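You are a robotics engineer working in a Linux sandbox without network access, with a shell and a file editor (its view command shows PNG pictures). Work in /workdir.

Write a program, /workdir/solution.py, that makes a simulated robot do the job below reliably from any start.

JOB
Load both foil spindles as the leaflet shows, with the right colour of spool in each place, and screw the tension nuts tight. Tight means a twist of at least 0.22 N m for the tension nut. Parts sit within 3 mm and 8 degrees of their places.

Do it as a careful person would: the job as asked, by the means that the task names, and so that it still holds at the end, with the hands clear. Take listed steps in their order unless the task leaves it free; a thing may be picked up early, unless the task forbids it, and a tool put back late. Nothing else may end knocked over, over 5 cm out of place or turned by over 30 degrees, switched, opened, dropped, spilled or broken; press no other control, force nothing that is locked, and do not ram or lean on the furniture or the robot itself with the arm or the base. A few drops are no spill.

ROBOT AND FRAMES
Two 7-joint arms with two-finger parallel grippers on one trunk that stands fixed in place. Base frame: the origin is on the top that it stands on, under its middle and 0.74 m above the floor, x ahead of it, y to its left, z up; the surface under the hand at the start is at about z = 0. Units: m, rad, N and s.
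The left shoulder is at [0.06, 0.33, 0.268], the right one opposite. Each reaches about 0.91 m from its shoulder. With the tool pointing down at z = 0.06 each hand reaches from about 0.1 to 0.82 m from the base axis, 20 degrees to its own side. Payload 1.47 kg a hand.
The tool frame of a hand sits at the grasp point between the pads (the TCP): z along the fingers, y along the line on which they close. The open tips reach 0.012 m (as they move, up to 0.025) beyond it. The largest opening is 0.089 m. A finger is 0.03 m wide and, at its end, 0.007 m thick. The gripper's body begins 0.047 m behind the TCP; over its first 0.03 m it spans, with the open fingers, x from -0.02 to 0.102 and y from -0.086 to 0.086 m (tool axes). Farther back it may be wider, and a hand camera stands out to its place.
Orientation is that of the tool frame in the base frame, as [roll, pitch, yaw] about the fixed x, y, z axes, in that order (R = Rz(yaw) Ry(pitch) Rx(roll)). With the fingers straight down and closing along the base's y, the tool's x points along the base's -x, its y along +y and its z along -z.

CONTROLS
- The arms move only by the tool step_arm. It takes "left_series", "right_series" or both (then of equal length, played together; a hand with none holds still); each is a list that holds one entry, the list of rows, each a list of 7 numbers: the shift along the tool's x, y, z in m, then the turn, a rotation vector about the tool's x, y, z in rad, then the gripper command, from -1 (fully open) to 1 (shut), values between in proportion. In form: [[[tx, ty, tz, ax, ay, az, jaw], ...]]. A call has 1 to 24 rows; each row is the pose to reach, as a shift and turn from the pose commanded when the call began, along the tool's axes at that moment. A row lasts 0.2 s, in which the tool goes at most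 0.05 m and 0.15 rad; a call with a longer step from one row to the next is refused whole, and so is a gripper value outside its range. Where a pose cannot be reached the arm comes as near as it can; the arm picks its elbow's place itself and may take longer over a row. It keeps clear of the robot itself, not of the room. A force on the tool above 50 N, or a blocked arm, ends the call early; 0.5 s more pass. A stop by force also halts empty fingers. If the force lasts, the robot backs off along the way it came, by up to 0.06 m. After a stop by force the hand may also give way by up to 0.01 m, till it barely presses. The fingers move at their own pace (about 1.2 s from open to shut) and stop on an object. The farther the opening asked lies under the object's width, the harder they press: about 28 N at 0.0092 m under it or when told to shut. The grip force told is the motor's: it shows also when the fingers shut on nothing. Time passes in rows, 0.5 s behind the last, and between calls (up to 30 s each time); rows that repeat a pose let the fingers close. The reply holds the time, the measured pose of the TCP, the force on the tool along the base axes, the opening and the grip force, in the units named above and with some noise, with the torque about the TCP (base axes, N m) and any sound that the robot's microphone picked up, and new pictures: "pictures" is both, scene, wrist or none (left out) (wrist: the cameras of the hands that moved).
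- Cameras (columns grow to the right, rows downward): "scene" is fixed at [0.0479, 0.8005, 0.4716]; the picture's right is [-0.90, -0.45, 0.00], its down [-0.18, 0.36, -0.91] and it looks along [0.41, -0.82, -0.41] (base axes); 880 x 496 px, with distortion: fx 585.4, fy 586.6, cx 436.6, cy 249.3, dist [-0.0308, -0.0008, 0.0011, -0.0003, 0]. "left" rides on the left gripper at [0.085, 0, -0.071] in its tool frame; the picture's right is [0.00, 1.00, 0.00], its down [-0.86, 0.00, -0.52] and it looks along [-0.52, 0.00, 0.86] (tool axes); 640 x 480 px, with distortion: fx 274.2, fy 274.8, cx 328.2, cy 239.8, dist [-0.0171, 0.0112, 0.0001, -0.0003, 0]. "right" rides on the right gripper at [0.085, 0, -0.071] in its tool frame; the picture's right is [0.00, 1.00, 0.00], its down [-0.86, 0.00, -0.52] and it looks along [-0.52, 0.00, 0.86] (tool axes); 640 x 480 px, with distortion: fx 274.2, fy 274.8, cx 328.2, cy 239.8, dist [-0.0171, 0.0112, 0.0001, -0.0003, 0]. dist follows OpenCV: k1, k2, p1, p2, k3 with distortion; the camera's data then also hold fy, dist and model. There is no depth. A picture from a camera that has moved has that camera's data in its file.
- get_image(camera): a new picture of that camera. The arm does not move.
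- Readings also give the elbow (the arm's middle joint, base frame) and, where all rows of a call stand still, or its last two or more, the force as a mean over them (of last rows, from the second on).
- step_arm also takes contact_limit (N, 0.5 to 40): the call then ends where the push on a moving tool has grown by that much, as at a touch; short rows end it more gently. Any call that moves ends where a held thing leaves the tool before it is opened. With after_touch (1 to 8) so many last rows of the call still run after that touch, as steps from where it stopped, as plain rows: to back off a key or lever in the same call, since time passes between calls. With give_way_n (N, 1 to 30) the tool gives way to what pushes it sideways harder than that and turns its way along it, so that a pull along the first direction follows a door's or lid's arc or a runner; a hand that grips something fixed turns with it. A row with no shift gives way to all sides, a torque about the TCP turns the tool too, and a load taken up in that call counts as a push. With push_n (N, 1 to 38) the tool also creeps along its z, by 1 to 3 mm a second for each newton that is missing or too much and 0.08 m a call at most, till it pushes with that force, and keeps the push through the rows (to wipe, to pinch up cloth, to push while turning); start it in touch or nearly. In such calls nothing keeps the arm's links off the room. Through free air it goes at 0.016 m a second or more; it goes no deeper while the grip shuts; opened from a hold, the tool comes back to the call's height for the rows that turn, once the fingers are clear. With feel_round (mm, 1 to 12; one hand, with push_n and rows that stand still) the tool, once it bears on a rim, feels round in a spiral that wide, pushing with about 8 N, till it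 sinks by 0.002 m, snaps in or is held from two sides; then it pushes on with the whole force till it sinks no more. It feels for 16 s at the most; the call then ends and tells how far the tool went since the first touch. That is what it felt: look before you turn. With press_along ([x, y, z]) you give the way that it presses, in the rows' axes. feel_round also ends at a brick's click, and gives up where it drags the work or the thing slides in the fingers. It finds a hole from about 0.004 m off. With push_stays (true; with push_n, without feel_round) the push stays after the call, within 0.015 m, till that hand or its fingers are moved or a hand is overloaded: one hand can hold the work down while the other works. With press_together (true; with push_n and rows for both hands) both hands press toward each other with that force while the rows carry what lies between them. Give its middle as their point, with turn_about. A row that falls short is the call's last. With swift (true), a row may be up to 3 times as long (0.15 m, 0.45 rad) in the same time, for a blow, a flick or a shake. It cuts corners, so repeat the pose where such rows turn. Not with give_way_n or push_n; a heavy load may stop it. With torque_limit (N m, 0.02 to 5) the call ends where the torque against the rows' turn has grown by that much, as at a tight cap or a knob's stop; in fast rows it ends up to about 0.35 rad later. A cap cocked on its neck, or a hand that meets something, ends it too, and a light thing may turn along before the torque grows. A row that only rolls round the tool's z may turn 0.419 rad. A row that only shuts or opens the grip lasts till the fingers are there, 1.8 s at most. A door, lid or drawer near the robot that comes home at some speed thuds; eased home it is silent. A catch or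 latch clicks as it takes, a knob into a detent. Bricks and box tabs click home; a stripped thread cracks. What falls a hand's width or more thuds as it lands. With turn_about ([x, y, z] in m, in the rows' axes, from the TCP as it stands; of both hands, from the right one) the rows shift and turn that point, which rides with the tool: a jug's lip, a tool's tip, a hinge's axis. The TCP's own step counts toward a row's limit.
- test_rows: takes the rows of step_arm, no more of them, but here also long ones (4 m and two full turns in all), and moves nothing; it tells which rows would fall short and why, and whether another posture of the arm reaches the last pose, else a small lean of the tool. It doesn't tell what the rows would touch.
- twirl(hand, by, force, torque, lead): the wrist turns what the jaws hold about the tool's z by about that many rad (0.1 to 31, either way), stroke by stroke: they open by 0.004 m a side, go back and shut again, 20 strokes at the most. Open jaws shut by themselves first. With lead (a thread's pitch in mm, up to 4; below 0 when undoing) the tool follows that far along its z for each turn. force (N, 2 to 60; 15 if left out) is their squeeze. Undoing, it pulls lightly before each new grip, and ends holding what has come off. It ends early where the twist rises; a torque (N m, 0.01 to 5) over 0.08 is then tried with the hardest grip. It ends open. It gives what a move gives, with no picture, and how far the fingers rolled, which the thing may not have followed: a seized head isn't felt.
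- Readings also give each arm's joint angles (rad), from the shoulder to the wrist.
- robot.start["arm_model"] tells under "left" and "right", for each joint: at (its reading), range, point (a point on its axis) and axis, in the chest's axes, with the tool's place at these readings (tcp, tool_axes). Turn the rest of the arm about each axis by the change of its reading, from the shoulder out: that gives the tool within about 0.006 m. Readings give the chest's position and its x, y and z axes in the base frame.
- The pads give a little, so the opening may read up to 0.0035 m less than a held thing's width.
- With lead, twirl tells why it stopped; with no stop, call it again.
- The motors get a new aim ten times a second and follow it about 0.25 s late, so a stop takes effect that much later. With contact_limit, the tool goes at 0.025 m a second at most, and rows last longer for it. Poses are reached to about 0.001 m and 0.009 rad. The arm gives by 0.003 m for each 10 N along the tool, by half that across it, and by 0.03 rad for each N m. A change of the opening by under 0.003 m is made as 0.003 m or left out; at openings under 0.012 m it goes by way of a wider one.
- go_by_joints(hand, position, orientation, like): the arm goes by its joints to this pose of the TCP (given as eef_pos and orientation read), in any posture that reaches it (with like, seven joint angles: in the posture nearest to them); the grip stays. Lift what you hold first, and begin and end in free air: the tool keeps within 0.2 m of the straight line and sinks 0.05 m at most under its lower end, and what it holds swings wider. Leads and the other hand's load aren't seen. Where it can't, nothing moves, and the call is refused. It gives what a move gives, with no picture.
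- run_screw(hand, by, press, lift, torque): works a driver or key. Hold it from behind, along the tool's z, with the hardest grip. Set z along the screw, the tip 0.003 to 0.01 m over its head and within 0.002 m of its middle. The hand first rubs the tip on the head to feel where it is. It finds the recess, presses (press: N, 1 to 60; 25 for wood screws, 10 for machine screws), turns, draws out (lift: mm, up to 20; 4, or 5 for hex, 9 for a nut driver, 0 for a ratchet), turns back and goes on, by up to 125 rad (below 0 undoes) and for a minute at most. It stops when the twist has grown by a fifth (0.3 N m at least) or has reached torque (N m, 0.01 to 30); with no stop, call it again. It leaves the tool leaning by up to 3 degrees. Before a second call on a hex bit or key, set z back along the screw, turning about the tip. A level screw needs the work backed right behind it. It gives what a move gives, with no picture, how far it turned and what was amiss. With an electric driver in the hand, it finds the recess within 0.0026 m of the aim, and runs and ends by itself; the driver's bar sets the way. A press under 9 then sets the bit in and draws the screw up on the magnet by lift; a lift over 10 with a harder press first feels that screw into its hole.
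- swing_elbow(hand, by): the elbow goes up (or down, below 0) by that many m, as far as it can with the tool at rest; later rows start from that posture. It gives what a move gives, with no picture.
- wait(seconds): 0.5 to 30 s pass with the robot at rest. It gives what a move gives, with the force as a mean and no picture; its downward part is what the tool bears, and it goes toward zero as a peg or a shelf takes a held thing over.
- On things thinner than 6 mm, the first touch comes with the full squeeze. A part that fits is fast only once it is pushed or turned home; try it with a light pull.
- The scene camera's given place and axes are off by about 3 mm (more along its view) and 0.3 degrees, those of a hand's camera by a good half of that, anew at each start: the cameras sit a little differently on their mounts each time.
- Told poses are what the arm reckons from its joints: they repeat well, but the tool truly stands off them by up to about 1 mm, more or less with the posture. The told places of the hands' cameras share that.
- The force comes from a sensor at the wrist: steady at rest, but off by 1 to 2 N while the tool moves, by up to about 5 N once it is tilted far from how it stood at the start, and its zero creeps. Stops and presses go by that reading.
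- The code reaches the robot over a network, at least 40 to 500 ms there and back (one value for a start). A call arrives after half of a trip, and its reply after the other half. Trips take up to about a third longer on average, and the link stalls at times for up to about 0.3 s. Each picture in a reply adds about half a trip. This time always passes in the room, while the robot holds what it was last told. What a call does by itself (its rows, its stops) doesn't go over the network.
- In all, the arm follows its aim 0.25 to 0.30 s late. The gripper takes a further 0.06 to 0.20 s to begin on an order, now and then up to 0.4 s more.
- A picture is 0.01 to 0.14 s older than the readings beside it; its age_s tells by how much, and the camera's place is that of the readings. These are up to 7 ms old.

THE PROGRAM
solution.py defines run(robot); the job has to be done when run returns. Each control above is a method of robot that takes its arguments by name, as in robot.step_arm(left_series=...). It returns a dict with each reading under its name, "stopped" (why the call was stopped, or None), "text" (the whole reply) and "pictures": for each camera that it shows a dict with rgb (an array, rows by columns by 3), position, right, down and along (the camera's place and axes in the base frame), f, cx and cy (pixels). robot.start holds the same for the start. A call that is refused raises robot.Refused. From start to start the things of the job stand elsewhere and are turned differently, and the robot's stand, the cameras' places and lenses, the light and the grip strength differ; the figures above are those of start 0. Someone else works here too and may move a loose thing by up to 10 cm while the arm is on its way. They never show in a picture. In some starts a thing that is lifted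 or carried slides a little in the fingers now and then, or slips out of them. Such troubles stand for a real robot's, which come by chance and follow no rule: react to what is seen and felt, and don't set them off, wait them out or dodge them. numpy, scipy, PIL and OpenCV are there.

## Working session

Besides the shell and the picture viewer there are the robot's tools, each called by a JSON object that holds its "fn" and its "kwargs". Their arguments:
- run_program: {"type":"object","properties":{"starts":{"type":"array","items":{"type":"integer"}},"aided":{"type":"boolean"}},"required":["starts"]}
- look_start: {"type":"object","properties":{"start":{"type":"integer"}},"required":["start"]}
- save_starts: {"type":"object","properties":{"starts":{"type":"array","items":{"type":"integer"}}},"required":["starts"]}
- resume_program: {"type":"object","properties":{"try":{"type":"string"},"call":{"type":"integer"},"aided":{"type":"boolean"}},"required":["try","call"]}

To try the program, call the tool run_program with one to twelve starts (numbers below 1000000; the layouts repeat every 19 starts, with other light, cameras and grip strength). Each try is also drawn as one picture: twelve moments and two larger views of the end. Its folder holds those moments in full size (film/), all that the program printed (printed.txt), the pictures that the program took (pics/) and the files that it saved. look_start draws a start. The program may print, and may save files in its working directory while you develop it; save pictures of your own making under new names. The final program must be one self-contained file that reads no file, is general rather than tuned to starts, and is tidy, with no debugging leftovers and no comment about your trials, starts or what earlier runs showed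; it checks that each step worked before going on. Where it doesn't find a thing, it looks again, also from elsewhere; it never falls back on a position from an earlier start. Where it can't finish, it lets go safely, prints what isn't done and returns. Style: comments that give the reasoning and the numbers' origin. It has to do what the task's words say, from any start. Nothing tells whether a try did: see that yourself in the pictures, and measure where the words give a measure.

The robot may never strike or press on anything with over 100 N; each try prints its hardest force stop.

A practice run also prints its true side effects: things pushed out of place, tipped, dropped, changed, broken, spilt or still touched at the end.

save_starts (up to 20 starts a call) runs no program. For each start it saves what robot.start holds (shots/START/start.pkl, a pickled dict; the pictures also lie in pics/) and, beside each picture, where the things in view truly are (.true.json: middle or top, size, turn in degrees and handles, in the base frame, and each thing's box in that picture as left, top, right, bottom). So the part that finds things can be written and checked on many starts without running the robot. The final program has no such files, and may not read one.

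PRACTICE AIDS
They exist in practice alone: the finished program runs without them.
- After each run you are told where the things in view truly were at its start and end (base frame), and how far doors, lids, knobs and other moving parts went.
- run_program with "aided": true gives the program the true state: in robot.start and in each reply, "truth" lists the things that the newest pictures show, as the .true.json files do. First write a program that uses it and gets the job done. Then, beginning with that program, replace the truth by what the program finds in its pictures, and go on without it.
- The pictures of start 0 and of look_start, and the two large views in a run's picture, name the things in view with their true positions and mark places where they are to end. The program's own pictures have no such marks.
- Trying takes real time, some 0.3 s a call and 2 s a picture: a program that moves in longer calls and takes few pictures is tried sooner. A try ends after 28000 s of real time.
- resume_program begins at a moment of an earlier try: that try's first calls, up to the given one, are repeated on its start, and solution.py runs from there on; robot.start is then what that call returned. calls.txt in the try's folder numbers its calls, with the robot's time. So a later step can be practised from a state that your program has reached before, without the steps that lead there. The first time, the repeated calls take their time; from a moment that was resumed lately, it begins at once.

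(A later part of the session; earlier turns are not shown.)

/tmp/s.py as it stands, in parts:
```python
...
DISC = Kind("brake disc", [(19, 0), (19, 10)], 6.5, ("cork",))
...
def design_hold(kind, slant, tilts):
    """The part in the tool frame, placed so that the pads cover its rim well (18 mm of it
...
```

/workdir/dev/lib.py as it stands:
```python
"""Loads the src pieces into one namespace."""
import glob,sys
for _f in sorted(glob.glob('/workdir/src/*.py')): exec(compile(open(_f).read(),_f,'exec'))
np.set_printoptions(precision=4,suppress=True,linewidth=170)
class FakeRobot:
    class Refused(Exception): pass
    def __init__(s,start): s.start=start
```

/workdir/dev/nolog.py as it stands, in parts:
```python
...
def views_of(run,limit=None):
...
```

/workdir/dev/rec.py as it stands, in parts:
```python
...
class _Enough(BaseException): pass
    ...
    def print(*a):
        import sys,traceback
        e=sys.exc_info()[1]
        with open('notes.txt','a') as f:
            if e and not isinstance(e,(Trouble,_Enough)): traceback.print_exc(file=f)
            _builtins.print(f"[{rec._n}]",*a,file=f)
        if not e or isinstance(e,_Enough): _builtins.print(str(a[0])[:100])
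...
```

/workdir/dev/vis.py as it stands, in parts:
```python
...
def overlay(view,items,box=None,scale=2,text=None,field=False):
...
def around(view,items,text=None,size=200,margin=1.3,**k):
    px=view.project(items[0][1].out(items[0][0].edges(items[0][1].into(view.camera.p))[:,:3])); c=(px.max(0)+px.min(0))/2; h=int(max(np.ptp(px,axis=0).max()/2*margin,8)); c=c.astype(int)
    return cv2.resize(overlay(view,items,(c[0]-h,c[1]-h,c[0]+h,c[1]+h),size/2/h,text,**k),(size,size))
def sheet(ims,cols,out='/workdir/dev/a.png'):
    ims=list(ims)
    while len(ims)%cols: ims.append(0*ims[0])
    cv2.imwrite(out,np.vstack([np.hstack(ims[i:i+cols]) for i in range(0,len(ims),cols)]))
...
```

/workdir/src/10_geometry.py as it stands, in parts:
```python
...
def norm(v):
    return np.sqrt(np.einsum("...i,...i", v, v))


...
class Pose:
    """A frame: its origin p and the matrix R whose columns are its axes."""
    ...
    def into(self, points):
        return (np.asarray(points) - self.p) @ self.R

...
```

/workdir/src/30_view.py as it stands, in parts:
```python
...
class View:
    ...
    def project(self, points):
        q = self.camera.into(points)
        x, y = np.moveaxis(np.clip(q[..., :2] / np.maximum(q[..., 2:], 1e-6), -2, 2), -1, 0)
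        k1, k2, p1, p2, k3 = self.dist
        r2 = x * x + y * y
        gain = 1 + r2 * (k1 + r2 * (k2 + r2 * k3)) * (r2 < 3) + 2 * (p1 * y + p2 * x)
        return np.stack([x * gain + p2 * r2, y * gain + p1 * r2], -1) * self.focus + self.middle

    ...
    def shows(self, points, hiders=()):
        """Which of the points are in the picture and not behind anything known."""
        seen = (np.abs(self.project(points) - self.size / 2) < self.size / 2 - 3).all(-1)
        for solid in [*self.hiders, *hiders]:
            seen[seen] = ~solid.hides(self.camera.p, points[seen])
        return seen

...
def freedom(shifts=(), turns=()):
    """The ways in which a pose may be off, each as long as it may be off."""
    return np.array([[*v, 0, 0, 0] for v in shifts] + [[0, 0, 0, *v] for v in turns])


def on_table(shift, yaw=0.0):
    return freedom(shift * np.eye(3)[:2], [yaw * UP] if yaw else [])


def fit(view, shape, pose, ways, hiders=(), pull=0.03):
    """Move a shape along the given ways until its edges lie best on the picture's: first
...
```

{"fn": "run_program", "kwargs": {"starts": [486341,210168,237725,598238,494391,112146,397699,395746,731615,198952,698640,461593]}}

```text
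start 486341: the program ran to its end; ended at 739 s after 337 calls; force stops 0; side effects: none; picture: runs/031_start486341/film.png
truly, at the start (base frame, m): spindle stand middle [0.198, -0.172, 0.085], turned 0.0 degrees; brake disc middle [0.243, -0.022, 0.005], turned 104.0 degrees; end cone middle [0.214, 0.072, 0.011], turned 96.0 degrees; wide foil spool middle [0.391, -0.217, 0.025], turned -136.0 degrees; double cone middle [0.169, 0.252, 0.017], turned -166.0 degrees; narrow foil spool middle [0.374, 0.285, 0.015], turned 2.0 degrees; end cone middle [0.292, 0.275, 0.011], turned -81.0 degrees; tension spring middle [0.419, -0.002, 0.01], turned -164.0 degrees; brake disc middle [0.345, -0.042, 0.005], turned -7.0 degrees; end cone middle [0.487, -0.343, 0.011], turned -114.0 degrees; narrow foil spool middle [0.378, -0.317, 0.015], turned -60.0 degrees; double cone middle [0.339, -0.454, 0.017], turned 68.0 degrees; wide foil spool middle [0.3, 0.078, 0.025], turned -64.0 degrees; end cone middle [0.255, -0.376, 0.011], turned -67.0 degrees; tension spring middle [0.358, -0.392, 0.01], turned -109.0 degrees; tension nut middle [0.38, 0.185, 0.008], turned -13.0 degrees
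truly, at the end (base frame, m): spindle stand middle [0.198, -0.172, 0.085], turned 0.0 degrees; brake disc middle [0.136, -0.171, 0.021], turned 118.0 degrees; wide foil spool middle [0.136, -0.171, 0.061], turned 176.0 degrees; narrow foil spool middle [0.136, -0.172, 0.111], turned 107.0 degrees; end cone middle [0.261, -0.173, 0.125], turned -67.0 degrees; tension spring middle [0.137, -0.172, 0.146], turned -105.0 degrees; narrow foil spool middle [0.261, -0.173, 0.051], turned -11.0 degrees; double cone middle [0.136, -0.172, 0.091], turned -138.0 degrees; wide foil spool middle [0.261, -0.173, 0.101], turned -79.0 degrees; end cone middle [0.136, -0.172, 0.125], turned -6.0 degrees; tension spring middle [0.26, -0.172, 0.146], turned -49.0 degrees; tension nut middle [0.136, -0.172, 0.164], turned 34.0 degrees; tension nut middle [0.26, -0.173, 0.164], turned 105.0 degrees
Both spindles are loaded and tight.

start 210168: the program ran to its end; ended at 724 s after 353 calls; force stops 0; side effects: none; picture: runs/031_start210168/film.png
truly, at the start (base frame, m): 
truly, at the end (base frame, m): spindle stand middle [0.469, 0.0, 0.085], turned -28.0 degrees; brake disc middle [0.414, 0.029, 0.021], turned 160.0 degrees; end cone middle [0.415, 0.03, 0.037], turned 14.0 degrees; wide foil spool middle [0.415, 0.03, 0.061], turned -15.0 degrees; double cone middle [0.414, 0.03, 0.091], turned 83.0 degrees; narrow foil spool middle [0.414, 0.03, 0.111], turned -80.0 degrees; end cone middle [0.524, -0.029, 0.125], turned 173.0 degrees; tension spring middle [0.524, -0.028, 0.146], turned 54.0 degrees; brake disc middle [0.524, -0.028, 0.021], turned 88.0 degrees; end cone middle [0.524, -0.029, 0.037], turned -99.0 degrees; narrow foil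 spool middle [0.524, -0.029, 0.051], turned -98.0 degrees; double cone middle [0.524, -0.029, 0.071], turned -107.0 degrees; wide foil spool middle [0.524, -0.029, 0.101], turned 175.0 degrees; end cone middle [0.415, 0.03, 0.125], turned 9.0 degrees; tension spring middle [0.414, 0.03, 0.146], turned 34.0 degrees; tension nut middle [0.414, 0.03, 0.164], turned -123.0 degrees
Both spindles are loaded and tight.

start 237725: the program ran to its end; ended at 772 s after 349 calls; force stops 0; side effects: none; picture: runs/031_start237725/film.png
truly, at the start (base frame, m): spindle stand middle [0.453, -0.035, 0.085], turned -90.0 degrees; brake disc middle [0.339, 0.178, 0.005], turned -135.0 degrees; end cone middle [0.194, 0.069, 0.011], turned -134.0 degrees; wide foil spool middle [0.446, -0.218, 0.025], turned -38.0 degrees; double cone middle [0.582, 0.015, 0.017], turned 165.0 degrees; narrow foil spool middle [0.451, 0.3, 0.015], turned -84.0 degrees; end cone middle [0.143, 0.231, 0.011], turned -84.0 degrees; tension spring middle [0.415, 0.226, 0.01], turned -166.0 degrees; brake disc middle [0.321, -0.059, 0.005], turned 157.0 degrees; end cone middle [0.153, -0.203, 0.011], turned -73.0 degrees; narrow foil spool middle [0.595, -0.295, 0.015], turned 173.0 degrees; double cone middle [0.566, -0.166, 0.017], turned -146.0 degrees; wide foil spool middle [0.481, 0.168, 0.025], turned -47.0 degrees; end cone middle [0.276, -0.266, 0.011], turned -125.0 degrees; tension spring middle [0.589, -0.075, 0.01], turned 34.0 degrees; tension nut middle [0.228, 0.351, 0.008], turned -93.0 degrees
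truly, at the end (base frame, m): spindle stand middle [0.453, -0.035, 0.085], turned -90.0 degrees; brake disc middle [0.453, 0.028, 0.021], turned -165.0 degrees; end cone middle [0.453, -0.097, 0.037], turned -166.0 degrees; wide foil spool middle [0.453, 0.027, 0.061], turned -23.0 degrees; double cone middle [0.453, 0.027, 0.091], turned -165.0 degrees; narrow foil spool middle [0.453, 0.027, 0.111], turned -114.0 degrees; end cone middle [0.453, 0.026, 0.125], turned -24.0 degrees; tension spring middle [0.453, 0.027, 0.146], turned 179.0 degrees; brake disc middle [0.453, -0.097, 0.021], turned 144.0 degrees; end cone middle [0.453, 0.027, 0.037], turned 15.0 degrees; narrow foil spool middle [0.453, -0.097, 0.051], turned -127.0 degrees; double cone middle [0.453, -0.097, 0.071], turned -102.0 degrees; wide foil spool middle [0.453, -0.097, 0.101], turned -33.0 degrees; end cone middle [0.453, -0.097, 0.125], turned -125.0 degrees; tension spring middle [0.453, -0.098, 0.146], turned 64.0 degrees; tension nut middle [0.453, 0.027, 0.164], turned -119.0 degrees
putting the brake disc on the left spindle: the brake disc is not to be seen in its place
Both spindles are loaded and tight.

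start 598238: the program ran to its end; ended at 749 s after 353 calls; force stops 0; side effects: none; picture: runs/031_start598238/film.png
truly, at the start (base frame, m): 
truly, at the end (base frame, m): spindle stand middle [0.195, -0.092, 0.085], turned 58.0 degrees; brake disc middle [0.227, -0.039, 0.021], turned 136.0 degrees; wide foil spool middle [0.162, -0.144, 0.061], turned -158.0 degrees; double cone middle [0.227, -0.039, 0.071], turned 129.0 degrees; narrow foil spool middle [0.162, -0.144, 0.111], turned -164.0 degrees; end cone middle [0.228, -0.039, 0.125], turned -22.0 degrees; tension spring middle [0.228, -0.039, 0.146], turned -64.0 degrees; end cone middle [0.227, -0.039, 0.037], turned 76.0 degrees; narrow foil spool middle [0.227, -0.039, 0.051], turned 63.0 degrees; wide foil spool middle [0.228, -0.039, 0.101], turned 177.0 degrees; end cone middle [0.162, -0.144, 0.125], turned 10.0 degrees; tension spring middle [0.162, -0.144, 0.146], turned 29.0 degrees; tension nut middle [0.162, -0.144, 0.164], turned -55.0 degrees; tension nut middle [0.228, -0.039, 0.164], turned 96.0 degrees
putting the brake disc on the right spindle: the brake disc is no longer between the fingers
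putting the brake disc on the right spindle: the brake disc is not as it was seen before
putting the end cone on the left spindle: the end cone is not in the fingers
Both spindles are loaded and tight.

start 494391: the program ran to its end; ended at 821 s after 358 calls; force stops 0; side effects: none; picture: runs/031_start494391/film.png
truly, at the start (base frame, m): spindle stand middle [0.429, 0.107, 0.085], turned -94.0 degrees; brake disc middle [0.308, -0.08, 0.005], turned 177.0 degrees; end cone middle [0.341, 0.471, 0.011], turned 128.0 degrees; wide foil spool middle [0.48, -0.097, 0.025], turned -117.0 degrees; double cone middle [0.247, 0.223, 0.017], turned 144.0 degrees; narrow foil spool middle [0.439, 0.398, 0.015], turned -69.0 degrees; end cone middle [0.233, 0.37, 0.011], turned -79.0 degrees; tension spring middle [0.555, 0.154, 0.01], turned 22.0 degrees; brake disc middle [0.491, -0.225, 0.005], turned -92.0 degrees; end cone middle [0.367, -0.36, 0.011], turned 26.0 degrees; narrow foil spool middle [0.384, -0.214, 0.015], turned -42.0 degrees; double cone middle [0.191, 0.123, 0.017], turned -1.0 degrees; wide foil spool middle [0.389, 0.306, 0.025], turned -69.0 degrees; end cone middle [0.207, -0.27, 0.011], turned -125.0 degrees; tension spring middle [0.295, -0.203, 0.01], turned 139.0 degrees; tension nut middle [0.316, 0.283, 0.008], turned 171.0 degrees
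truly, at the end (base frame, m): spindle stand middle [0.429, 0.107, 0.085], turned -94.0 degrees; brake disc middle [0.434, 0.169, 0.021], turned -178.0 degrees; end cone middle [0.434, 0.168, 0.037], turned 30.0 degrees; wide foil spool middle [0.434, 0.168, 0.061], turned -132.0 degrees; double cone middle [0.425, 0.045, 0.071], turned -38.0 degrees; narrow foil spool middle [0.433, 0.168, 0.111], turned -129.0 degrees; end cone middle [0.434, 0.168, 0.125], turned -132.0 degrees; tension spring middle [0.555, 0.154, 0.01], turned 22.0 degrees; brake disc middle [0.425, 0.045, 0.021], turned -77.0 degrees; end cone middle [0.425, 0.046, 0.037], turned -121.0 degrees; narrow foil spool middle [0.426, 0.045, 0.051], turned -72.0 degrees; double cone middle [0.433, 0.168, 0.091], turned -30.0 degrees; wide foil spool middle [0.425, 0.045, 0.101], turned -84.0 degrees; end cone middle [0.358, 0.13, 0.015], turned -145.0 degrees; tension spring middle [0.295, -0.203, 0.01], turned 139.0 degrees; tension nut middle [0.316, 0.283, 0.008], turned 171.0 degrees
putting the end cone on the left spindle: the end cone is not in the fingers
putting the double cone on the left spindle: the double cone is not in the fingers
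putting the end cone on the left spindle: the end cone is no longer between the fingers
putting the end cone on the right spindle: the end cone is not as it was seen before
putting the end cone on the right spindle: the end cone is not in the fingers
putting the end cone on the right spindle: no way to take the end cone
putting the end cone on the right spindle: no way to take the end cone
putting the end cone on the right spindle: no way to take the end cone
putting the end cone on the right spindle: no way to take the end cone
putting the end cone on the right spindle: no way to take the end cone
putting the end cone on the right spindle: no way to take the end cone
putting the end cone on the right spindle: no way to take the end cone
putting the end cone on the right spindle: no way to take the end cone
putting the end cone on the right spindle: no way to take the end cone
putting the end cone on the right spindle: no way to take the end cone
putting the end cone on the right spindle: no way to take the end cone
putting the end cone on the right spindle: no way to take the end cone
putting the end cone on the right spindle: no way to take the end cone
putting the end cone on the right spindle: no way to take the end cone
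putting the end cone on the right spindle: no way to take the end cone
putting the end cone on the right spindle: no way to take the end cone
putting the end cone on the right spindle: no way to take the end cone
putting the end cone on the right spindle: no way to take the end cone
Not done: putting the end cone on the right spindle; putting the tension spring on the left spindle; putting the tension spring on the right spindle; putting the tension nut on the left spindle; tightening the tension nut on the left spindle; putting the tension nut on the right spindle; tightening the tension nut on the right spindle

start 112146: the program ran to its end; ended at 666 s after 334 calls; force stops 0; side effects: none; picture: runs/031_start112146/film.png
truly, at the start (base frame, m): 
truly, at the end (base frame, m): spindle stand middle [0.49, -0.164, 0.085], turned 147.0 degrees; brake disc middle [0.438, -0.13, 0.021], turned -103.0 degrees; end cone middle [0.543, -0.197, 0.037], turned -60.0 degrees; wide foil spool middle [0.543, -0.197, 0.061], turned 24.0 degrees; double cone middle [0.439, -0.13, 0.071], turned 114.0 degrees; narrow foil spool middle [0.543, -0.198, 0.111], turned 152.0 degrees; end cone middle [0.438, -0.13, 0.125], turned -74.0 degrees; tension spring middle [0.439, -0.13, 0.146], turned 177.0 degrees; brake disc middle [0.543, -0.197, 0.021], turned -94.0 degrees; end cone middle [0.438, -0.13, 0.037], turned -31.0 degrees; narrow foil spool middle [0.438, -0.13, 0.051], turned 152.0 degrees; double cone middle [0.543, -0.197, 0.091], turned 45.0 degrees; wide foil spool middle [0.439, -0.131, 0.101], turned 127.0 degrees; end cone middle [0.543, -0.197, 0.125], turned -74.0 degrees; tension spring middle [0.542, -0.198, 0.146],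 turned 15.0 degrees; tension nut middle [0.542, -0.197, 0.164], turned -15.0 degrees
putting the end cone on the right spindle: the end cone is not to be seen in its place
Both spindles are loaded and tight.

start 397699: the program ran to its end; ended at 1041 s after 393 calls; force stops 0; side effects: none; picture: runs/031_start397699/film.png
truly, at the start (base frame, m): spindle stand middle [0.231, -0.129, 0.085], turned -138.0 degrees; brake disc middle [0.137, -0.078, 0.005], turned -1.0 degrees; end cone middle [0.17, 0.036, 0.011], turned 161.0 degrees; wide foil spool middle [0.25, -0.403, 0.025], turned -38.0 degrees; double cone middle [0.218, 0.163, 0.017], turned -76.0 degrees; narrow foil spool middle [0.393, 0.137, 0.015], turned -121.0 degrees; end cone middle [0.353, 0.206, 0.011], turned -160.0 degrees; tension spring middle [0.101, 0.134, 0.01], turned 129.0 degrees; end cone middle [0.062, 0.084, 0.011], turned 139.0 degrees; narrow foil spool middle [0.037, -0.196, 0.015], turned 81.0 degrees; double cone middle [-0.135, -0.344, 0.017], turned -56.0 degrees; wide foil spool middle [0.323, 0.081, 0.025], turned 67.0 degrees; tension spring middle [-0.134, -0.015, 0.01], turned -112.0 degrees; tension nut middle [0.489, 0.232, 0.008], turned 21.0 degrees; tension nut middle [-0.082, -0.288, 0.008], turned -149.0 degrees; spindle leaflet middle [0.61, 0.011, 0.133], turned -134.0 degrees
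truly, at the end (base frame, m): spindle stand middle [0.231, -0.129, 0.085], turned -137.0 degrees; brake disc middle [0.185, -0.171, 0.021], turned -45.0 degrees; end cone middle [0.278, -0.087, 0.037], turned 178.0 degrees; wide foil spool middle [0.277, -0.087, 0.061], turned -38.0 degrees; double cone middle [0.277, -0.087, 0.091], turned -61.0 degrees; narrow foil spool middle [0.277, -0.087, 0.111], turned -76.0 degrees; end cone middle [0.186, -0.171, 0.125], turned -117.0 degrees; tension spring middle [0.277, -0.087, 0.146], turned 100.0 degrees; brake disc middle [0.277, -0.087, 0.021], turned 102.0 degrees; end cone middle [0.186, -0.171, 0.037], turned -162.0 degrees; narrow foil spool middle [0.186, -0.171, 0.051], turned 6.0 degrees; double cone middle [0.186, -0.171, 0.071], turned -161.0 degrees; wide foil spool middle [0.186, -0.171, 0.101], turned 67.0 degrees; end cone middle [0.277, -0.087, 0.125], turned 134.0 degrees; tension spring middle [0.185, -0.172, 0.146], turned 145.0 degrees; tension nut middle [0.186, -0.171, 0.164], turned 82.0 degrees
putting the tension spring on the right spindle: no free way for the left arm
putting the tension spring on the right spindle: no free way for the left arm
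putting the tension spring on the right spindle: no free way for the left arm
putting the tension spring on the right spindle: no free way for the left arm
putting the tension spring on the right spindle: no free way for the left arm
putting the tension spring on the right spindle: no free way for the left arm
putting the tension spring on the right spindle: no free way for the left arm
Both spindles are loaded and tight.

start 395746: the program ran to its end; ended at 682 s after 329 calls; force stops 0; side effects: none; picture: runs/031_start395746/film.png
truly, at the start (base frame, m): 
truly, at the end (base frame, m): spindle stand middle [0.456, 0.03, 0.085], turned 177.0 degrees; brake disc middle [0.395, 0.033, 0.021], turned 76.0 degrees; end cone middle [0.395, 0.033, 0.037], turned 59.0 degrees; wide foil spool middle [0.519, 0.027, 0.061], turned -151.0 degrees; double cone middle [0.394, 0.033, 0.071], turned 136.0 degrees; narrow foil spool middle [0.518, 0.027, 0.111], turned -51.0 degrees; end cone middle [0.394, 0.033, 0.125], turned -90.0 degrees; tension spring middle [0.518, 0.027, 0.146], turned 90.0 degrees; brake disc middle [0.519, 0.028, 0.021], turned 55.0 degrees; end cone middle [0.518, 0.027, 0.037], turned 91.0 degrees; narrow foil spool middle [0.394, 0.033, 0.051], turned 104.0 degrees; double cone middle [0.518, 0.027, 0.091], turned 74.0 degrees; wide foil spool middle [0.394, 0.033, 0.101], turned -17.0 degrees; end cone middle [0.518, 0.027, 0.125], turned -78.0 degrees; tension spring middle [0.395, 0.033, 0.146], turned 74.0 degrees; tension nut middle [0.518, 0.027, 0.164], turned -58.0 degrees
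Both spindles are loaded and tight.

start 731615: the program ran to its end; ended at 916 s after 390 calls; force stops 0; side effects: none; picture: runs/031_start731615/film.png
truly, at the start (base frame, m): spindle stand middle [0.219, 0.065, 0.085], turned -158.0 degrees; brake disc middle [0.134, 0.459, 0.005], turned 4.0 degrees; end cone middle [-0.02, 0.211, 0.011], turned 89.0 degrees; wide foil spool middle [0.263, -0.205, 0.025], turned 15.0 degrees; double cone middle [0.319, 0.402, 0.017], turned 122.0 degrees; narrow foil spool middle [0.231, 0.342, 0.015], turned 119.0 degrees; end cone middle [0.209, 0.266, 0.011], turned -97.0 degrees; tension spring middle [0.316, 0.33, 0.01], turned 169.0 degrees; brake disc middle [0.424, -0.017, 0.005], turned 24.0 degrees; end cone middle [0.172, -0.123, 0.011], turned -82.0 degrees; narrow foil spool middle [0.361, -0.25, 0.015], turned -59.0 degrees; wide foil spool middle [0.28, 0.218, 0.025], turned -172.0 degrees; tension spring middle [0.253, -0.106, 0.01], turned 0.0 degrees; tension nut middle [0.199, 0.2, 0.008], turned 179.0 degrees; tension nut middle [0.184, -0.239, 0.008], turned -24.0 degrees; spindle leaflet middle [0.473, 0.325, 0.133], turned -93.0 degrees
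truly, at the end (base frame, m): spindle stand middle [0.219, 0.065, 0.085], turned -158.0 degrees; brake disc middle [0.161, 0.041, 0.021], turned -43.0 degrees; end cone middle [0.161, 0.042, 0.037], turned -166.0 degrees; wide foil spool middle [0.277, 0.088, 0.061], turned 15.0 degrees; double cone middle [0.277, 0.088, 0.091], turned 62.0 degrees; narrow foil spool middle [0.276, 0.088, 0.111], turned 119.0 degrees; end cone middle [0.277, 0.088, 0.125], turned -82.0 degrees; tension spring middle [0.162, 0.042, 0.146], turned 124.0 degrees; brake disc middle [0.277, 0.088, 0.021], turned 59.0 degrees; end cone middle [0.277, 0.088, 0.037], turned -50.0 degrees; narrow foil spool middle [0.161, 0.042, 0.051], turned -14.0 degrees; double cone middle [0.161, 0.042, 0.071], turned -44.0 degrees; wide foil spool middle [0.161, 0.042, 0.101], turned 127.0 degrees; end cone middle [0.162, 0.042, 0.125], turned -116.0 degrees; tension spring middle [0.276, 0.088, 0.146], turned 15.0 degrees; tension nut middle [0.161, 0.042, 0.164], turned 122.0 degrees
Both spindles are loaded and tight.

start 198952: the program ran to its end; ended at 753 s after 352 calls; force stops 0; side effects: none; picture: runs/031_start198952/film.png
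truly, at the start (base frame, m): spindle stand middle [0.167, -0.144, 0.085], turned 8.0 degrees; brake disc middle [0.426, -0.142, 0.005], turned -164.0 degrees; end cone middle [0.144, -0.028, 0.011], turned -146.0 degrees; wide foil spool middle [0.507, -0.286, 0.025], turned -103.0 degrees; double cone middle [0.122, 0.094, 0.017], turned -81.0 degrees; narrow foil spool middle [0.304, 0.197, 0.015], turned 174.0 degrees; end cone middle [0.212, 0.214, 0.011], turned -114.0 degrees; tension spring middle [0.478, -0.077, 0.01], turned 52.0 degrees; brake disc middle [0.335, -0.495, 0.005], turned 18.0 degrees; end cone middle [0.276, -0.323, 0.011], turned -10.0 degrees; narrow foil spool middle [0.376, -0.39, 0.015], turned -41.0 degrees; double cone middle [0.414, -0.271, 0.017], turned 119.0 degrees; wide foil spool middle [0.328, 0.102, 0.025], turned -176.0 degrees; tension spring middle [0.518, -0.154, 0.01], turned 169.0 degrees; tension nut middle [0.285, 0.299, 0.008], turned 40.0 degrees; tension nut middle [0.255, -0.454, 0.008], turned -98.0 degrees
truly, at the end (base frame, m): spindle stand middle [0.167, -0.144, 0.085], turned 8.0 degrees; wide foil spool middle [0.106, -0.152, 0.061], turned -118.0 degrees; narrow foil spool middle [0.106, -0.152, 0.111], turned 159.0 degrees; end cone middle [0.229, -0.136, 0.125], turned -98.0 degrees; tension spring middle [0.106, -0.152, 0.146], turned 141.0 degrees; narrow foil spool middle [0.229, -0.136, 0.051], turned 4.0 degrees; wide foil spool middle [0.228, -0.136, 0.101], turned 154.0 degrees; end cone middle [0.106, -0.152, 0.125], turned -36.0 degrees; tension spring middle [0.229, -0.135, 0.146], turned -132.0 degrees; tension nut middle [0.106, -0.152, 0.164], turned 99.0 degrees; tension nut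 middle [0.228, -0.136, 0.164], turned -66.0 degrees
Both spindles are loaded and tight.

start 698640: the program ran to its end; ended at 907 s after 381 calls; force stops 0; side effects: none; picture: runs/031_start698640/film.png
truly, at the start (base frame, m): spindle stand middle [0.231, -0.129, 0.085], turned -138.0 degrees; brake disc middle [0.137, -0.078, 0.005], turned -1.0 degrees; end cone middle [0.17, 0.036, 0.011], turned 161.0 degrees; wide foil spool middle [0.25, -0.403, 0.025], turned -38.0 degrees; double cone middle [0.218, 0.163, 0.017], turned -76.0 degrees; narrow foil spool middle [0.393, 0.137, 0.015], turned -121.0 degrees; end cone middle [0.353, 0.206, 0.011], turned -160.0 degrees; tension spring middle [0.101, 0.134, 0.01], turned 129.0 degrees; end cone middle [0.062, 0.084, 0.011], turned 139.0 degrees; narrow foil spool middle [0.037, -0.196, 0.015], turned 81.0 degrees; double cone middle [-0.135, -0.344, 0.017], turned -56.0 degrees; wide foil spool middle [0.323, 0.081, 0.025], turned 67.0 degrees; tension spring middle [-0.134, -0.015, 0.01], turned -112.0 degrees; tension nut middle [0.489, 0.232, 0.008], turned 21.0 degrees; tension nut middle [-0.082, -0.288, 0.008], turned -149.0 degrees; spindle leaflet middle [0.61, 0.011, 0.133], turned -134.0 degrees
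truly, at the end (base frame, m): spindle stand middle [0.231, -0.129, 0.085], turned -137.0 degrees; brake disc middle [0.186, -0.172, 0.021], turned -45.0 degrees; end cone middle [0.277, -0.087, 0.037], turned 177.0 degrees; wide foil spool middle [0.277, -0.087, 0.061], turned -38.0 degrees; double cone middle [0.186, -0.171, 0.071], turned -76.0 degrees; narrow foil spool middle [0.277, -0.087, 0.111], turned -76.0 degrees; end cone middle [0.186, -0.171, 0.125], turned -116.0 degrees; tension spring middle [0.277, -0.088, 0.146], turned 100.0 degrees; brake disc middle [0.277, -0.087, 0.021], turned 136.0 degrees; end cone middle [0.186, -0.171, 0.037], turned 105.0 degrees; narrow foil spool middle [0.186, -0.171, 0.051], turned 5.0 degrees; double cone middle [0.277, -0.087, 0.091], turned -162.0 degrees; wide foil spool middle [0.186, -0.171, 0.101], turned 67.0 degrees; end cone middle [0.277, -0.087, 0.125], turned 149.0 degrees; tension spring middle [0.186, -0.171, 0.146], turned 67.0 degrees; tension nut middle [0.186, -0.171, 0.164], turned 83.0 degrees
putting the tension spring on the right spindle: no free way for the left arm
putting the tension spring on the right spindle: no free way for the left arm
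Both spindles are loaded and tight.

start 461593: the program ran to its end; ended at 890 s after 324 calls; force stops 0; side effects: none; picture: runs/031_start461593/film.png
truly, at the start (base frame, m): spindle stand middle [0.526, -0.144, 0.085], turned 71.0 degrees; brake disc middle [0.39, 0.317, 0.005], turned 65.0 degrees; end cone middle [0.367, -0.237, 0.011], turned -72.0 degrees; wide foil spool middle [0.276, -0.245, 0.025], turned 38.0 degrees; double cone middle [0.226, 0.158, 0.017], turned -74.0 degrees; narrow foil spool middle [0.362, 0.18, 0.015], turned -149.0 degrees; end cone middle [0.134, 0.233, 0.011], turned -115.0 degrees; tension spring middle [0.227, -0.028, 0.01], turned -49.0 degrees; brake disc middle [0.236, -0.318, 0.005], turned -1.0 degrees; end cone middle [0.348, -0.366, 0.011], turned -96.0 degrees; narrow foil spool middle [0.395, -0.463, 0.015], turned 80.0 degrees; double cone middle [0.109, -0.228, 0.017], turned 65.0 degrees; wide foil spool middle [0.342, 0.082, 0.025], turned 104.0 degrees; tension spring middle [0.092, -0.042, 0.01], turned 108.0 degrees; tension nut middle [0.209, 0.036, 0.008], turned 94.0 degrees; tension nut middle [0.236, -0.492, 0.008], turned 5.0 degrees
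truly, at the end (base frame, m): 
ing the brake disc on the right spindle: the brake disc sticks 5 mm over its seat
putting the brake disc on the right spindle: the brake disc sticks 5 mm over its seat
putting the brake disc on the right spindle: the brake disc sticks 5 mm over its seat
putting the brake disc on the right spindle: the brake disc sticks 5 mm over its seat
putting the brake disc on the right spindle: the brake disc sticks 6 mm over its seat
putting the brake disc on the right spindle: the brake disc sticks 6 mm over its seat
putting the brake disc on the right spindle: the brake disc sticks 5 mm over its seat
putting the brake disc on the right spindle: the brake disc sticks 6 mm over its seat
putting the brake disc on the right spindle: the brake disc sticks 158 mm over its seat
putting the brake disc on the right spindle: the brake disc sticks 5 mm over its seat
putting the brake disc on the right spindle: the brake disc sticks 158 mm over its seat
putting the brake disc on the right spindle: the brake disc is not to be seen in its place
putting the brake disc on the right spindle: no brake disc is to be seen
putting the brake disc on the right spindle: no free way for the right arm
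putting the brake disc on the right spindle: the brake disc is no longer between the fingers
putting the brake disc on the right spindle: the fingers met something over the brake disc
putting the brake disc on the right spindle: the brake disc is no longer between the fingers
putting the brake disc on the right spindle: no free way for the right arm
putting the brake disc on the right spindle: the fingers met something over the brake disc
putting the brake disc on the right spindle: the brake disc is no longer between the fingers
Not done: putting the brake disc on the right spindle; putting the end cone on the left spindle; putting the end cone on the right spindle; putting the gold spool on the left spindle; putting the blue spool on the right spindle; putting the double cone on the left spindle; putting the double cone on the right spindle; putting the red spool on the left spindle; putting the silver spool on the right spindle; putting the end cone on the left spindle; putting the end cone on the right spindle; putting the tension spring on the left spindle; putting the tension spring on the right spindle; putting the tension nut on the left spindle; tightening the tension nut on the left spindle; putting the tension nut on the right spindle; tightening the tension nut on the right spindle
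```

View /workdir/runs/031_start461593/film.png

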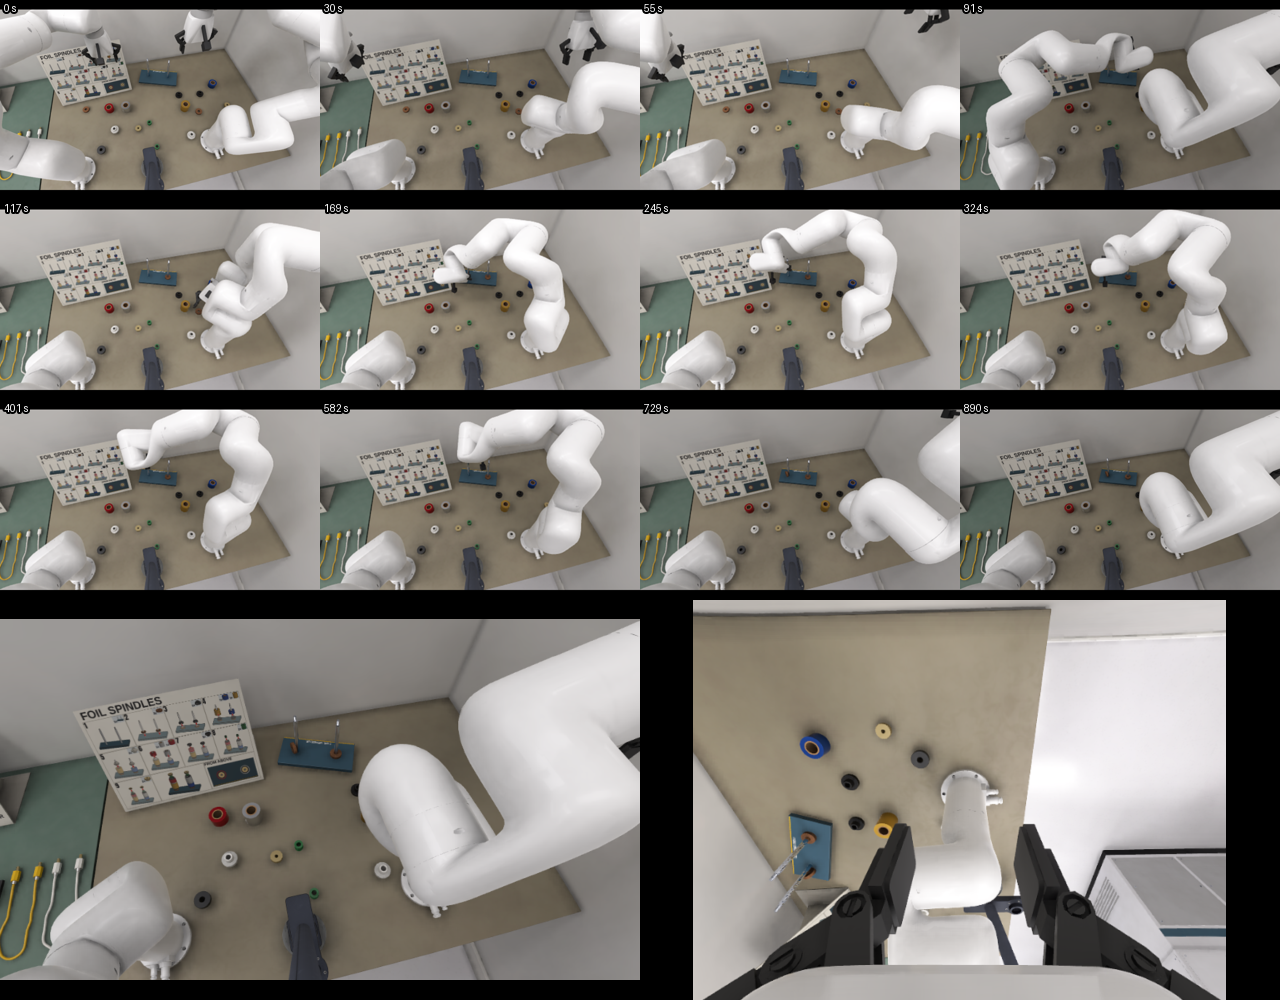

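```bash
cd /workdir && cat dev/nolog.py; grep -n "def " dev/vis.py; ls runs/031_start461593/pics/*.png | xargs -n1 basename | tr '\n' ' ' | cut -c1-1200; ls shots | tr '\n' ' '
```

```text
"""Views of a try that has no recorder log: the tool's pose follows from the told camera."""
from vis import *
import json,glob,pickle
def views_of(run,limit=None):
    no=run.split('start')[-1]; st=pickle.load(open(f'/workdir/shots/{no}/start.pkl','rb'))
    arms={s:Arm(FakeRobot(st),s) for s in HANDS}; told={}
    for s,a in arms.items(): a.view([]); told[s]=a.pose.inverse()@View(st['pictures'][s]).camera
    for f in sorted(glob.glob(run+'/pics/*.png'),key=lambda f:int(f.split('/')[-1].split('_')[0]))[:limit]:
        s=f[:-4].split('_')[-1]
        if s=='scene': continue
        p=json.load(open(f[:-4]+'.json')); p['rgb']=cv2.imread(f)[...,::-1].copy()
        tool=View(p).camera@told[s].inverse(); a=arms[s]
        v=View(p,tool@a.mount,Fingers.hiders(tool,0.089)+list(MAST)+[c for b in arms.values() for c in b.chain.column],a.table_tone)
        v.name=f.split('/')[-1][:-4]; v.tool=tool; v.side=s; v.arms=arms
        yield v
2:def toolpose(reply,side): return Pose(np.array(reply[side+'_eef_pos']),Rotation.from_euler('xyz',reply[side+'_orientation']).as_matrix())
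3:def overlay(view,items,box=None,scale=2,text=None,field=False):
16:def around(view,items,text=None,size=200,margin=1.3,**k):
19:def sheet(ims,cols,out='/workdir/dev/a.png'):
24:def survey_views(run):
36:def true_parts(lay):
45:def table_tone(run,side):
000_left.png 000_right.png 000_scene.png 002_right.png 005_right.png 008_right.png 012_right.png 016_left.png 022_right.png 028_right.png 040_left.png 043_left.png 050_left.png 056_left.png 066_right.png 068_right.png 077_right.png 094_right.png 107_right.png 121_right.png 134_right.png 151_right.png 165_right.png 178_right.png 191_right.png 200_right.png 212_right.png 233_right.png 241_right.png 245_right.png 247_right.png 251_left.png 253_left.png 258_right.png 263_left.png 268_right.png 270_right.png 272_right.png 279_right.png 287_left.png 292_right.png 298_left.png 301_left.png 307_right.png 309_right.png 312_right.png 316_right.png 318_right.png 319_right.png 323_right.png 327_right.png 329_right.png 330_right.png 337_right.png 340_right.png 342_right.png 343_right.png 347_right.png 349_right.png 352_right.png 355_right.png 356_right.png 360_right.png 364_right.png 366_right.png 367_right.png 
0 1 10 11 12 13 14 15 16 166570 17 18 19 2 3 4 4115 5 6 7 8 9 91476 
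```

{"fn": "save_starts", "kwargs": {"starts": [461593,494391]}}

```text
shots/461593: start.pkl, pics/000_scene.true.json, pics/000_right.true.json, pics/000_left.true.json
shots/494391: start.pkl, pics/000_scene.true.json, pics/000_right.true.json, pics/000_left.true.json
```

```bash
cd /workdir/dev && cat > t88.py <<'E'
from nolog import *
vs={v.name:v for v in views_of('/workdir/runs/031_start461593',30)}
ims=[]
for n in ['066_right','068_right','077_right','094_right','107_right','151_right','212_right','233_right','241_right','245_right']:
    v=vs[n]; print(n,v.tool.p.round(4),'lean %.1f'%np.degrees(np.arcsin(v.tool.R[2,0])))
    ims.append(overlay(v,[],(248,210,408,370),2,v.name))
sheet(ims,5)
E
python3 t88.py; sed -n 52,80p ../runs/031_start461593/calls.txt | tr '\n' ';'
```

```text
066_right [ 0.2387 -0.3233  0.0899] lean -43.2
068_right [ 0.2413 -0.3266  0.0295] lean -43.3
077_right [ 0.5494 -0.089   0.2131] lean -42.9
094_right [ 0.5466 -0.0794  0.2136] lean -43.9
107_right [ 0.5468 -0.0787  0.2138] lean -43.6
151_right [ 0.5455 -0.0859  0.2146] lean -43.9
212_right [ 0.5481 -0.0849  0.2139] lean -43.9
233_right [ 0.549  -0.0865  0.2147] lean -43.9
241_right [ 0.5523 -0.0884  0.051 ] lean -45.3
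245_right [ 0.55   -0.0865  0.2154] lean -0.0
52 118.2 s step_arm;53 119.6 s step_arm;54 122.4 s go_by_joints;55 123.8 s go_by_joints;56 125.0 s go_by_joints;57 126.1 s go_by_joints;58 126.9 s step_arm;59 128.3 s step_arm;60 129.1 s step_arm;61 132.2 s step_arm;62 140.1 s step_arm;63 143.3 s step_arm;64 145.9 s step_arm;65 168.5 s step_arm;66 169.8 s step_arm;67 187.1 s step_arm;68 188.7 s step_arm;69 190.0 s go_by_joints;70 191.2 s go_by_joints;71 192.0 s step_arm;72 193.3 s step_arm;73 194.1 s step_arm;74 195.6 s step_arm;75 207.6 s step_arm;76 210.8 s step_arm;77 213.9 s step_arm;78 225.3 s step_arm;79 226.9 s step_arm;80 228.5 s go_by_joints;
```

View /workdir/dev/a.png

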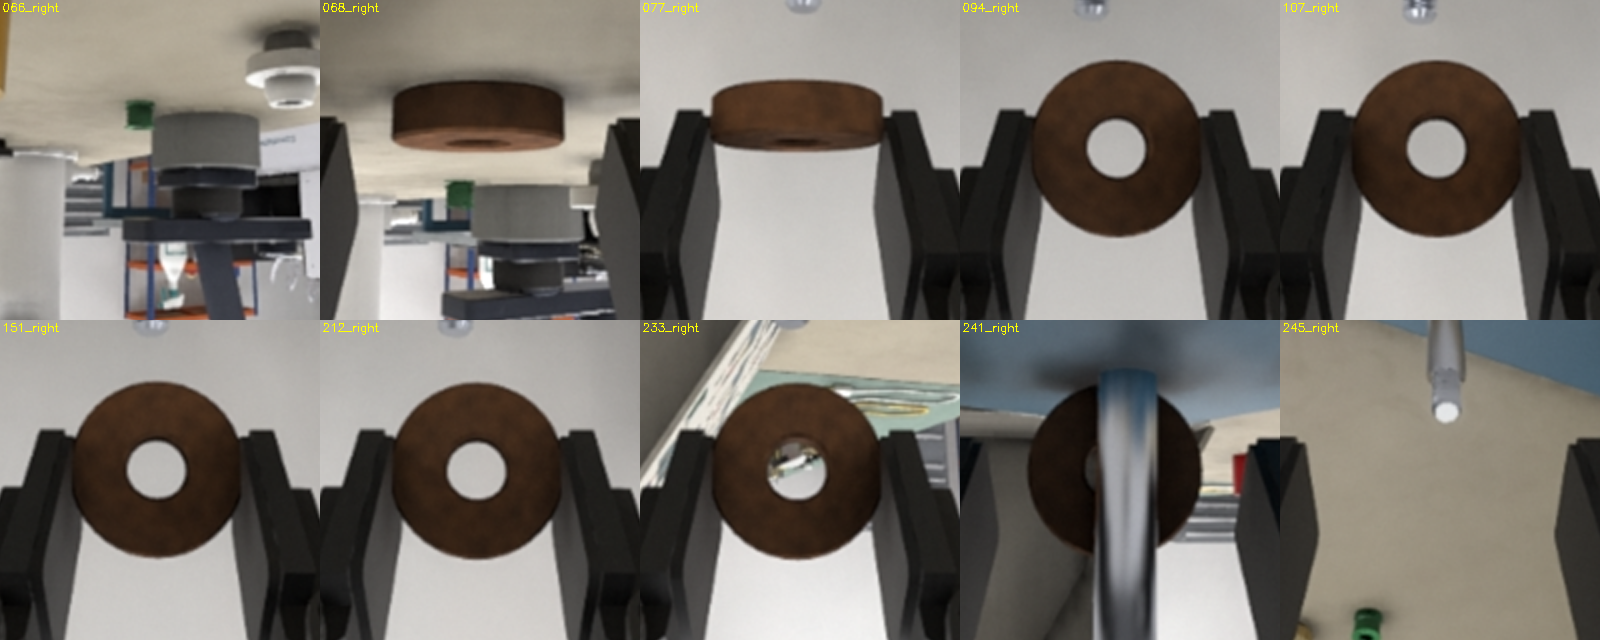

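```bash
cd /workdir/dev && cat > t89.py <<'E'
from nolog import *
vs={v.name:v for v in views_of('/workdir/runs/031_start461593',18)}
true=np.array([0.236,-0.318,0.005]); held=design_hold(DISC,np.radians(-43),(0,0)); print('design',held.pose.p)
ims=[]
for n in ['066_right','068_right']:
    v=vs[n]; P=v.tool@held.pose; print(n,'design place',P.p,'true in tool',v.tool.into(true))
    for pose in (Pose(true,np.eye(3)),Pose(np.r_[P.p[:2],0.005],np.eye(3))):
        m=fit(v,DISC,pose,on_table(0.012)); print('  fit',m.pose.p,round(m.score,2))
    m3=fit(v,DISC,Pose(true,np.eye(3)),freedom(np.diag([.008,.008,.004]))); print('  fit3',m3.pose.p,round(m3.score,2))
    ims.append(around(v,[(DISC,m.pose)],n,300))
v=vs['077_right']; tip=np.array([0.546,-0.085,0.169])
m=fit(v,Stud,Pose(tip,np.eye(3)),on_table(0.004)); print('tip',m.pose.p,m.score,'cam',v.camera.p)
m3=fit(v,DISC,v.tool@held.pose,freedom(0.006*v.tool.R.T),pull=0.01); print('held',v.tool.into(m3.pose.p),m3.score)
ims.append(around(v,[(Stud,m.pose),(DISC,m3.pose)],'77',300))
sheet(ims,3)
E
python3 t89.py
```

```text
design [0.012  0.     0.0225]
066_right design place [ 0.2354 -0.3175  0.0653] true in tool [ 0.0539 -0.0003  0.066 ]
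  fit [ 0.2373 -0.321   0.005 ] 0.62
  fit [ 0.2372 -0.3209  0.005 ] 0.62
  fit3 [ 0.2363 -0.3194  0.0037] 0.68
068_right design place [ 0.238  -0.3208  0.0049] true in tool [0.0095 0.0003 0.0248]
  fit [ 0.2407 -0.3265  0.005 ] 0.52
  fit [ 0.242  -0.3255  0.005 ] 0.54
  fit3 [ 0.2349 -0.3163  0.0039] 0.75
tip [ 0.5477 -0.085   0.169 ] 0.31804123520851135 cam [ 0.4707 -0.0091  0.2085]
held [0.0079 0.0003 0.0283] 0.5855998992919922
```

View /workdir/dev/a.png

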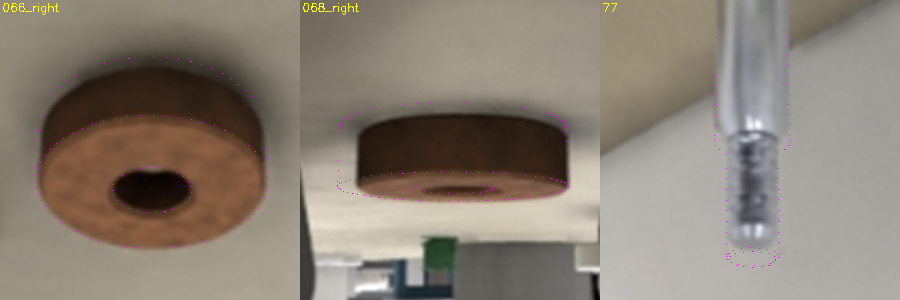

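```bash
cd /workdir/dev && cat > t90.py <<'E'
from nolog import *
vs=list(views_of('/workdir/runs/031_start494391'))[-24:]
p=np.array([0.358,0.13,0.015]); ims=[]
vs=[v for v in vs if v.shows(p[None])[0]]
print([v.name for v in vs])
for v in sorted(vs,key=lambda v:norm(v.camera.p-p))[:5]:
    x,y=v.project(p).astype(int); ims.append(overlay(v,[],(x-45,y-45,x+45,y+45),3,v.name)) if 45<x<595 and 45<y<435 else None
sheet(ims,5)
E
python3 t90.py; grep -n "" ../runs/031_start494391/calls.txt | tail -1; grep -n -A12 "def best_pick" ../src/60_job.py
```

```text
['312_left', '332_right', '334_right', '336_right', '344_left', '346_left', '349_left', '351_left', '359_right', '361_right', '367_left', '369_left', '372_left', '374_left', '376_left', '382_right', '389_left', '391_left', '393_left', '402_right', '405_right']
358:358 821.0 s go_by_joints
296:    def best_pick(self, parts, tilt, onward):
297-        """The best way to take one of the parts such that `onward` finds a way to leave it."""
298-        best = None
299-        for part in parts:
300-            for held, places in ways_to_take(part, tilt):
301-                for arm in self.arms:
302-                    pick = self.approach(arm, held, places, arm.joints)
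303-                    put = pick and (not best or pick.cost < best.cost) and onward(arm, held, pick.posture)
304-                    if put and (not best or pick.cost + put.cost < best.cost):
305-                        best, pick.cost = pick, pick.cost + put.cost
306-                if best and best.cost < 1.5:    # easy postures with full clearance
307-                    return best
308-        return best
```

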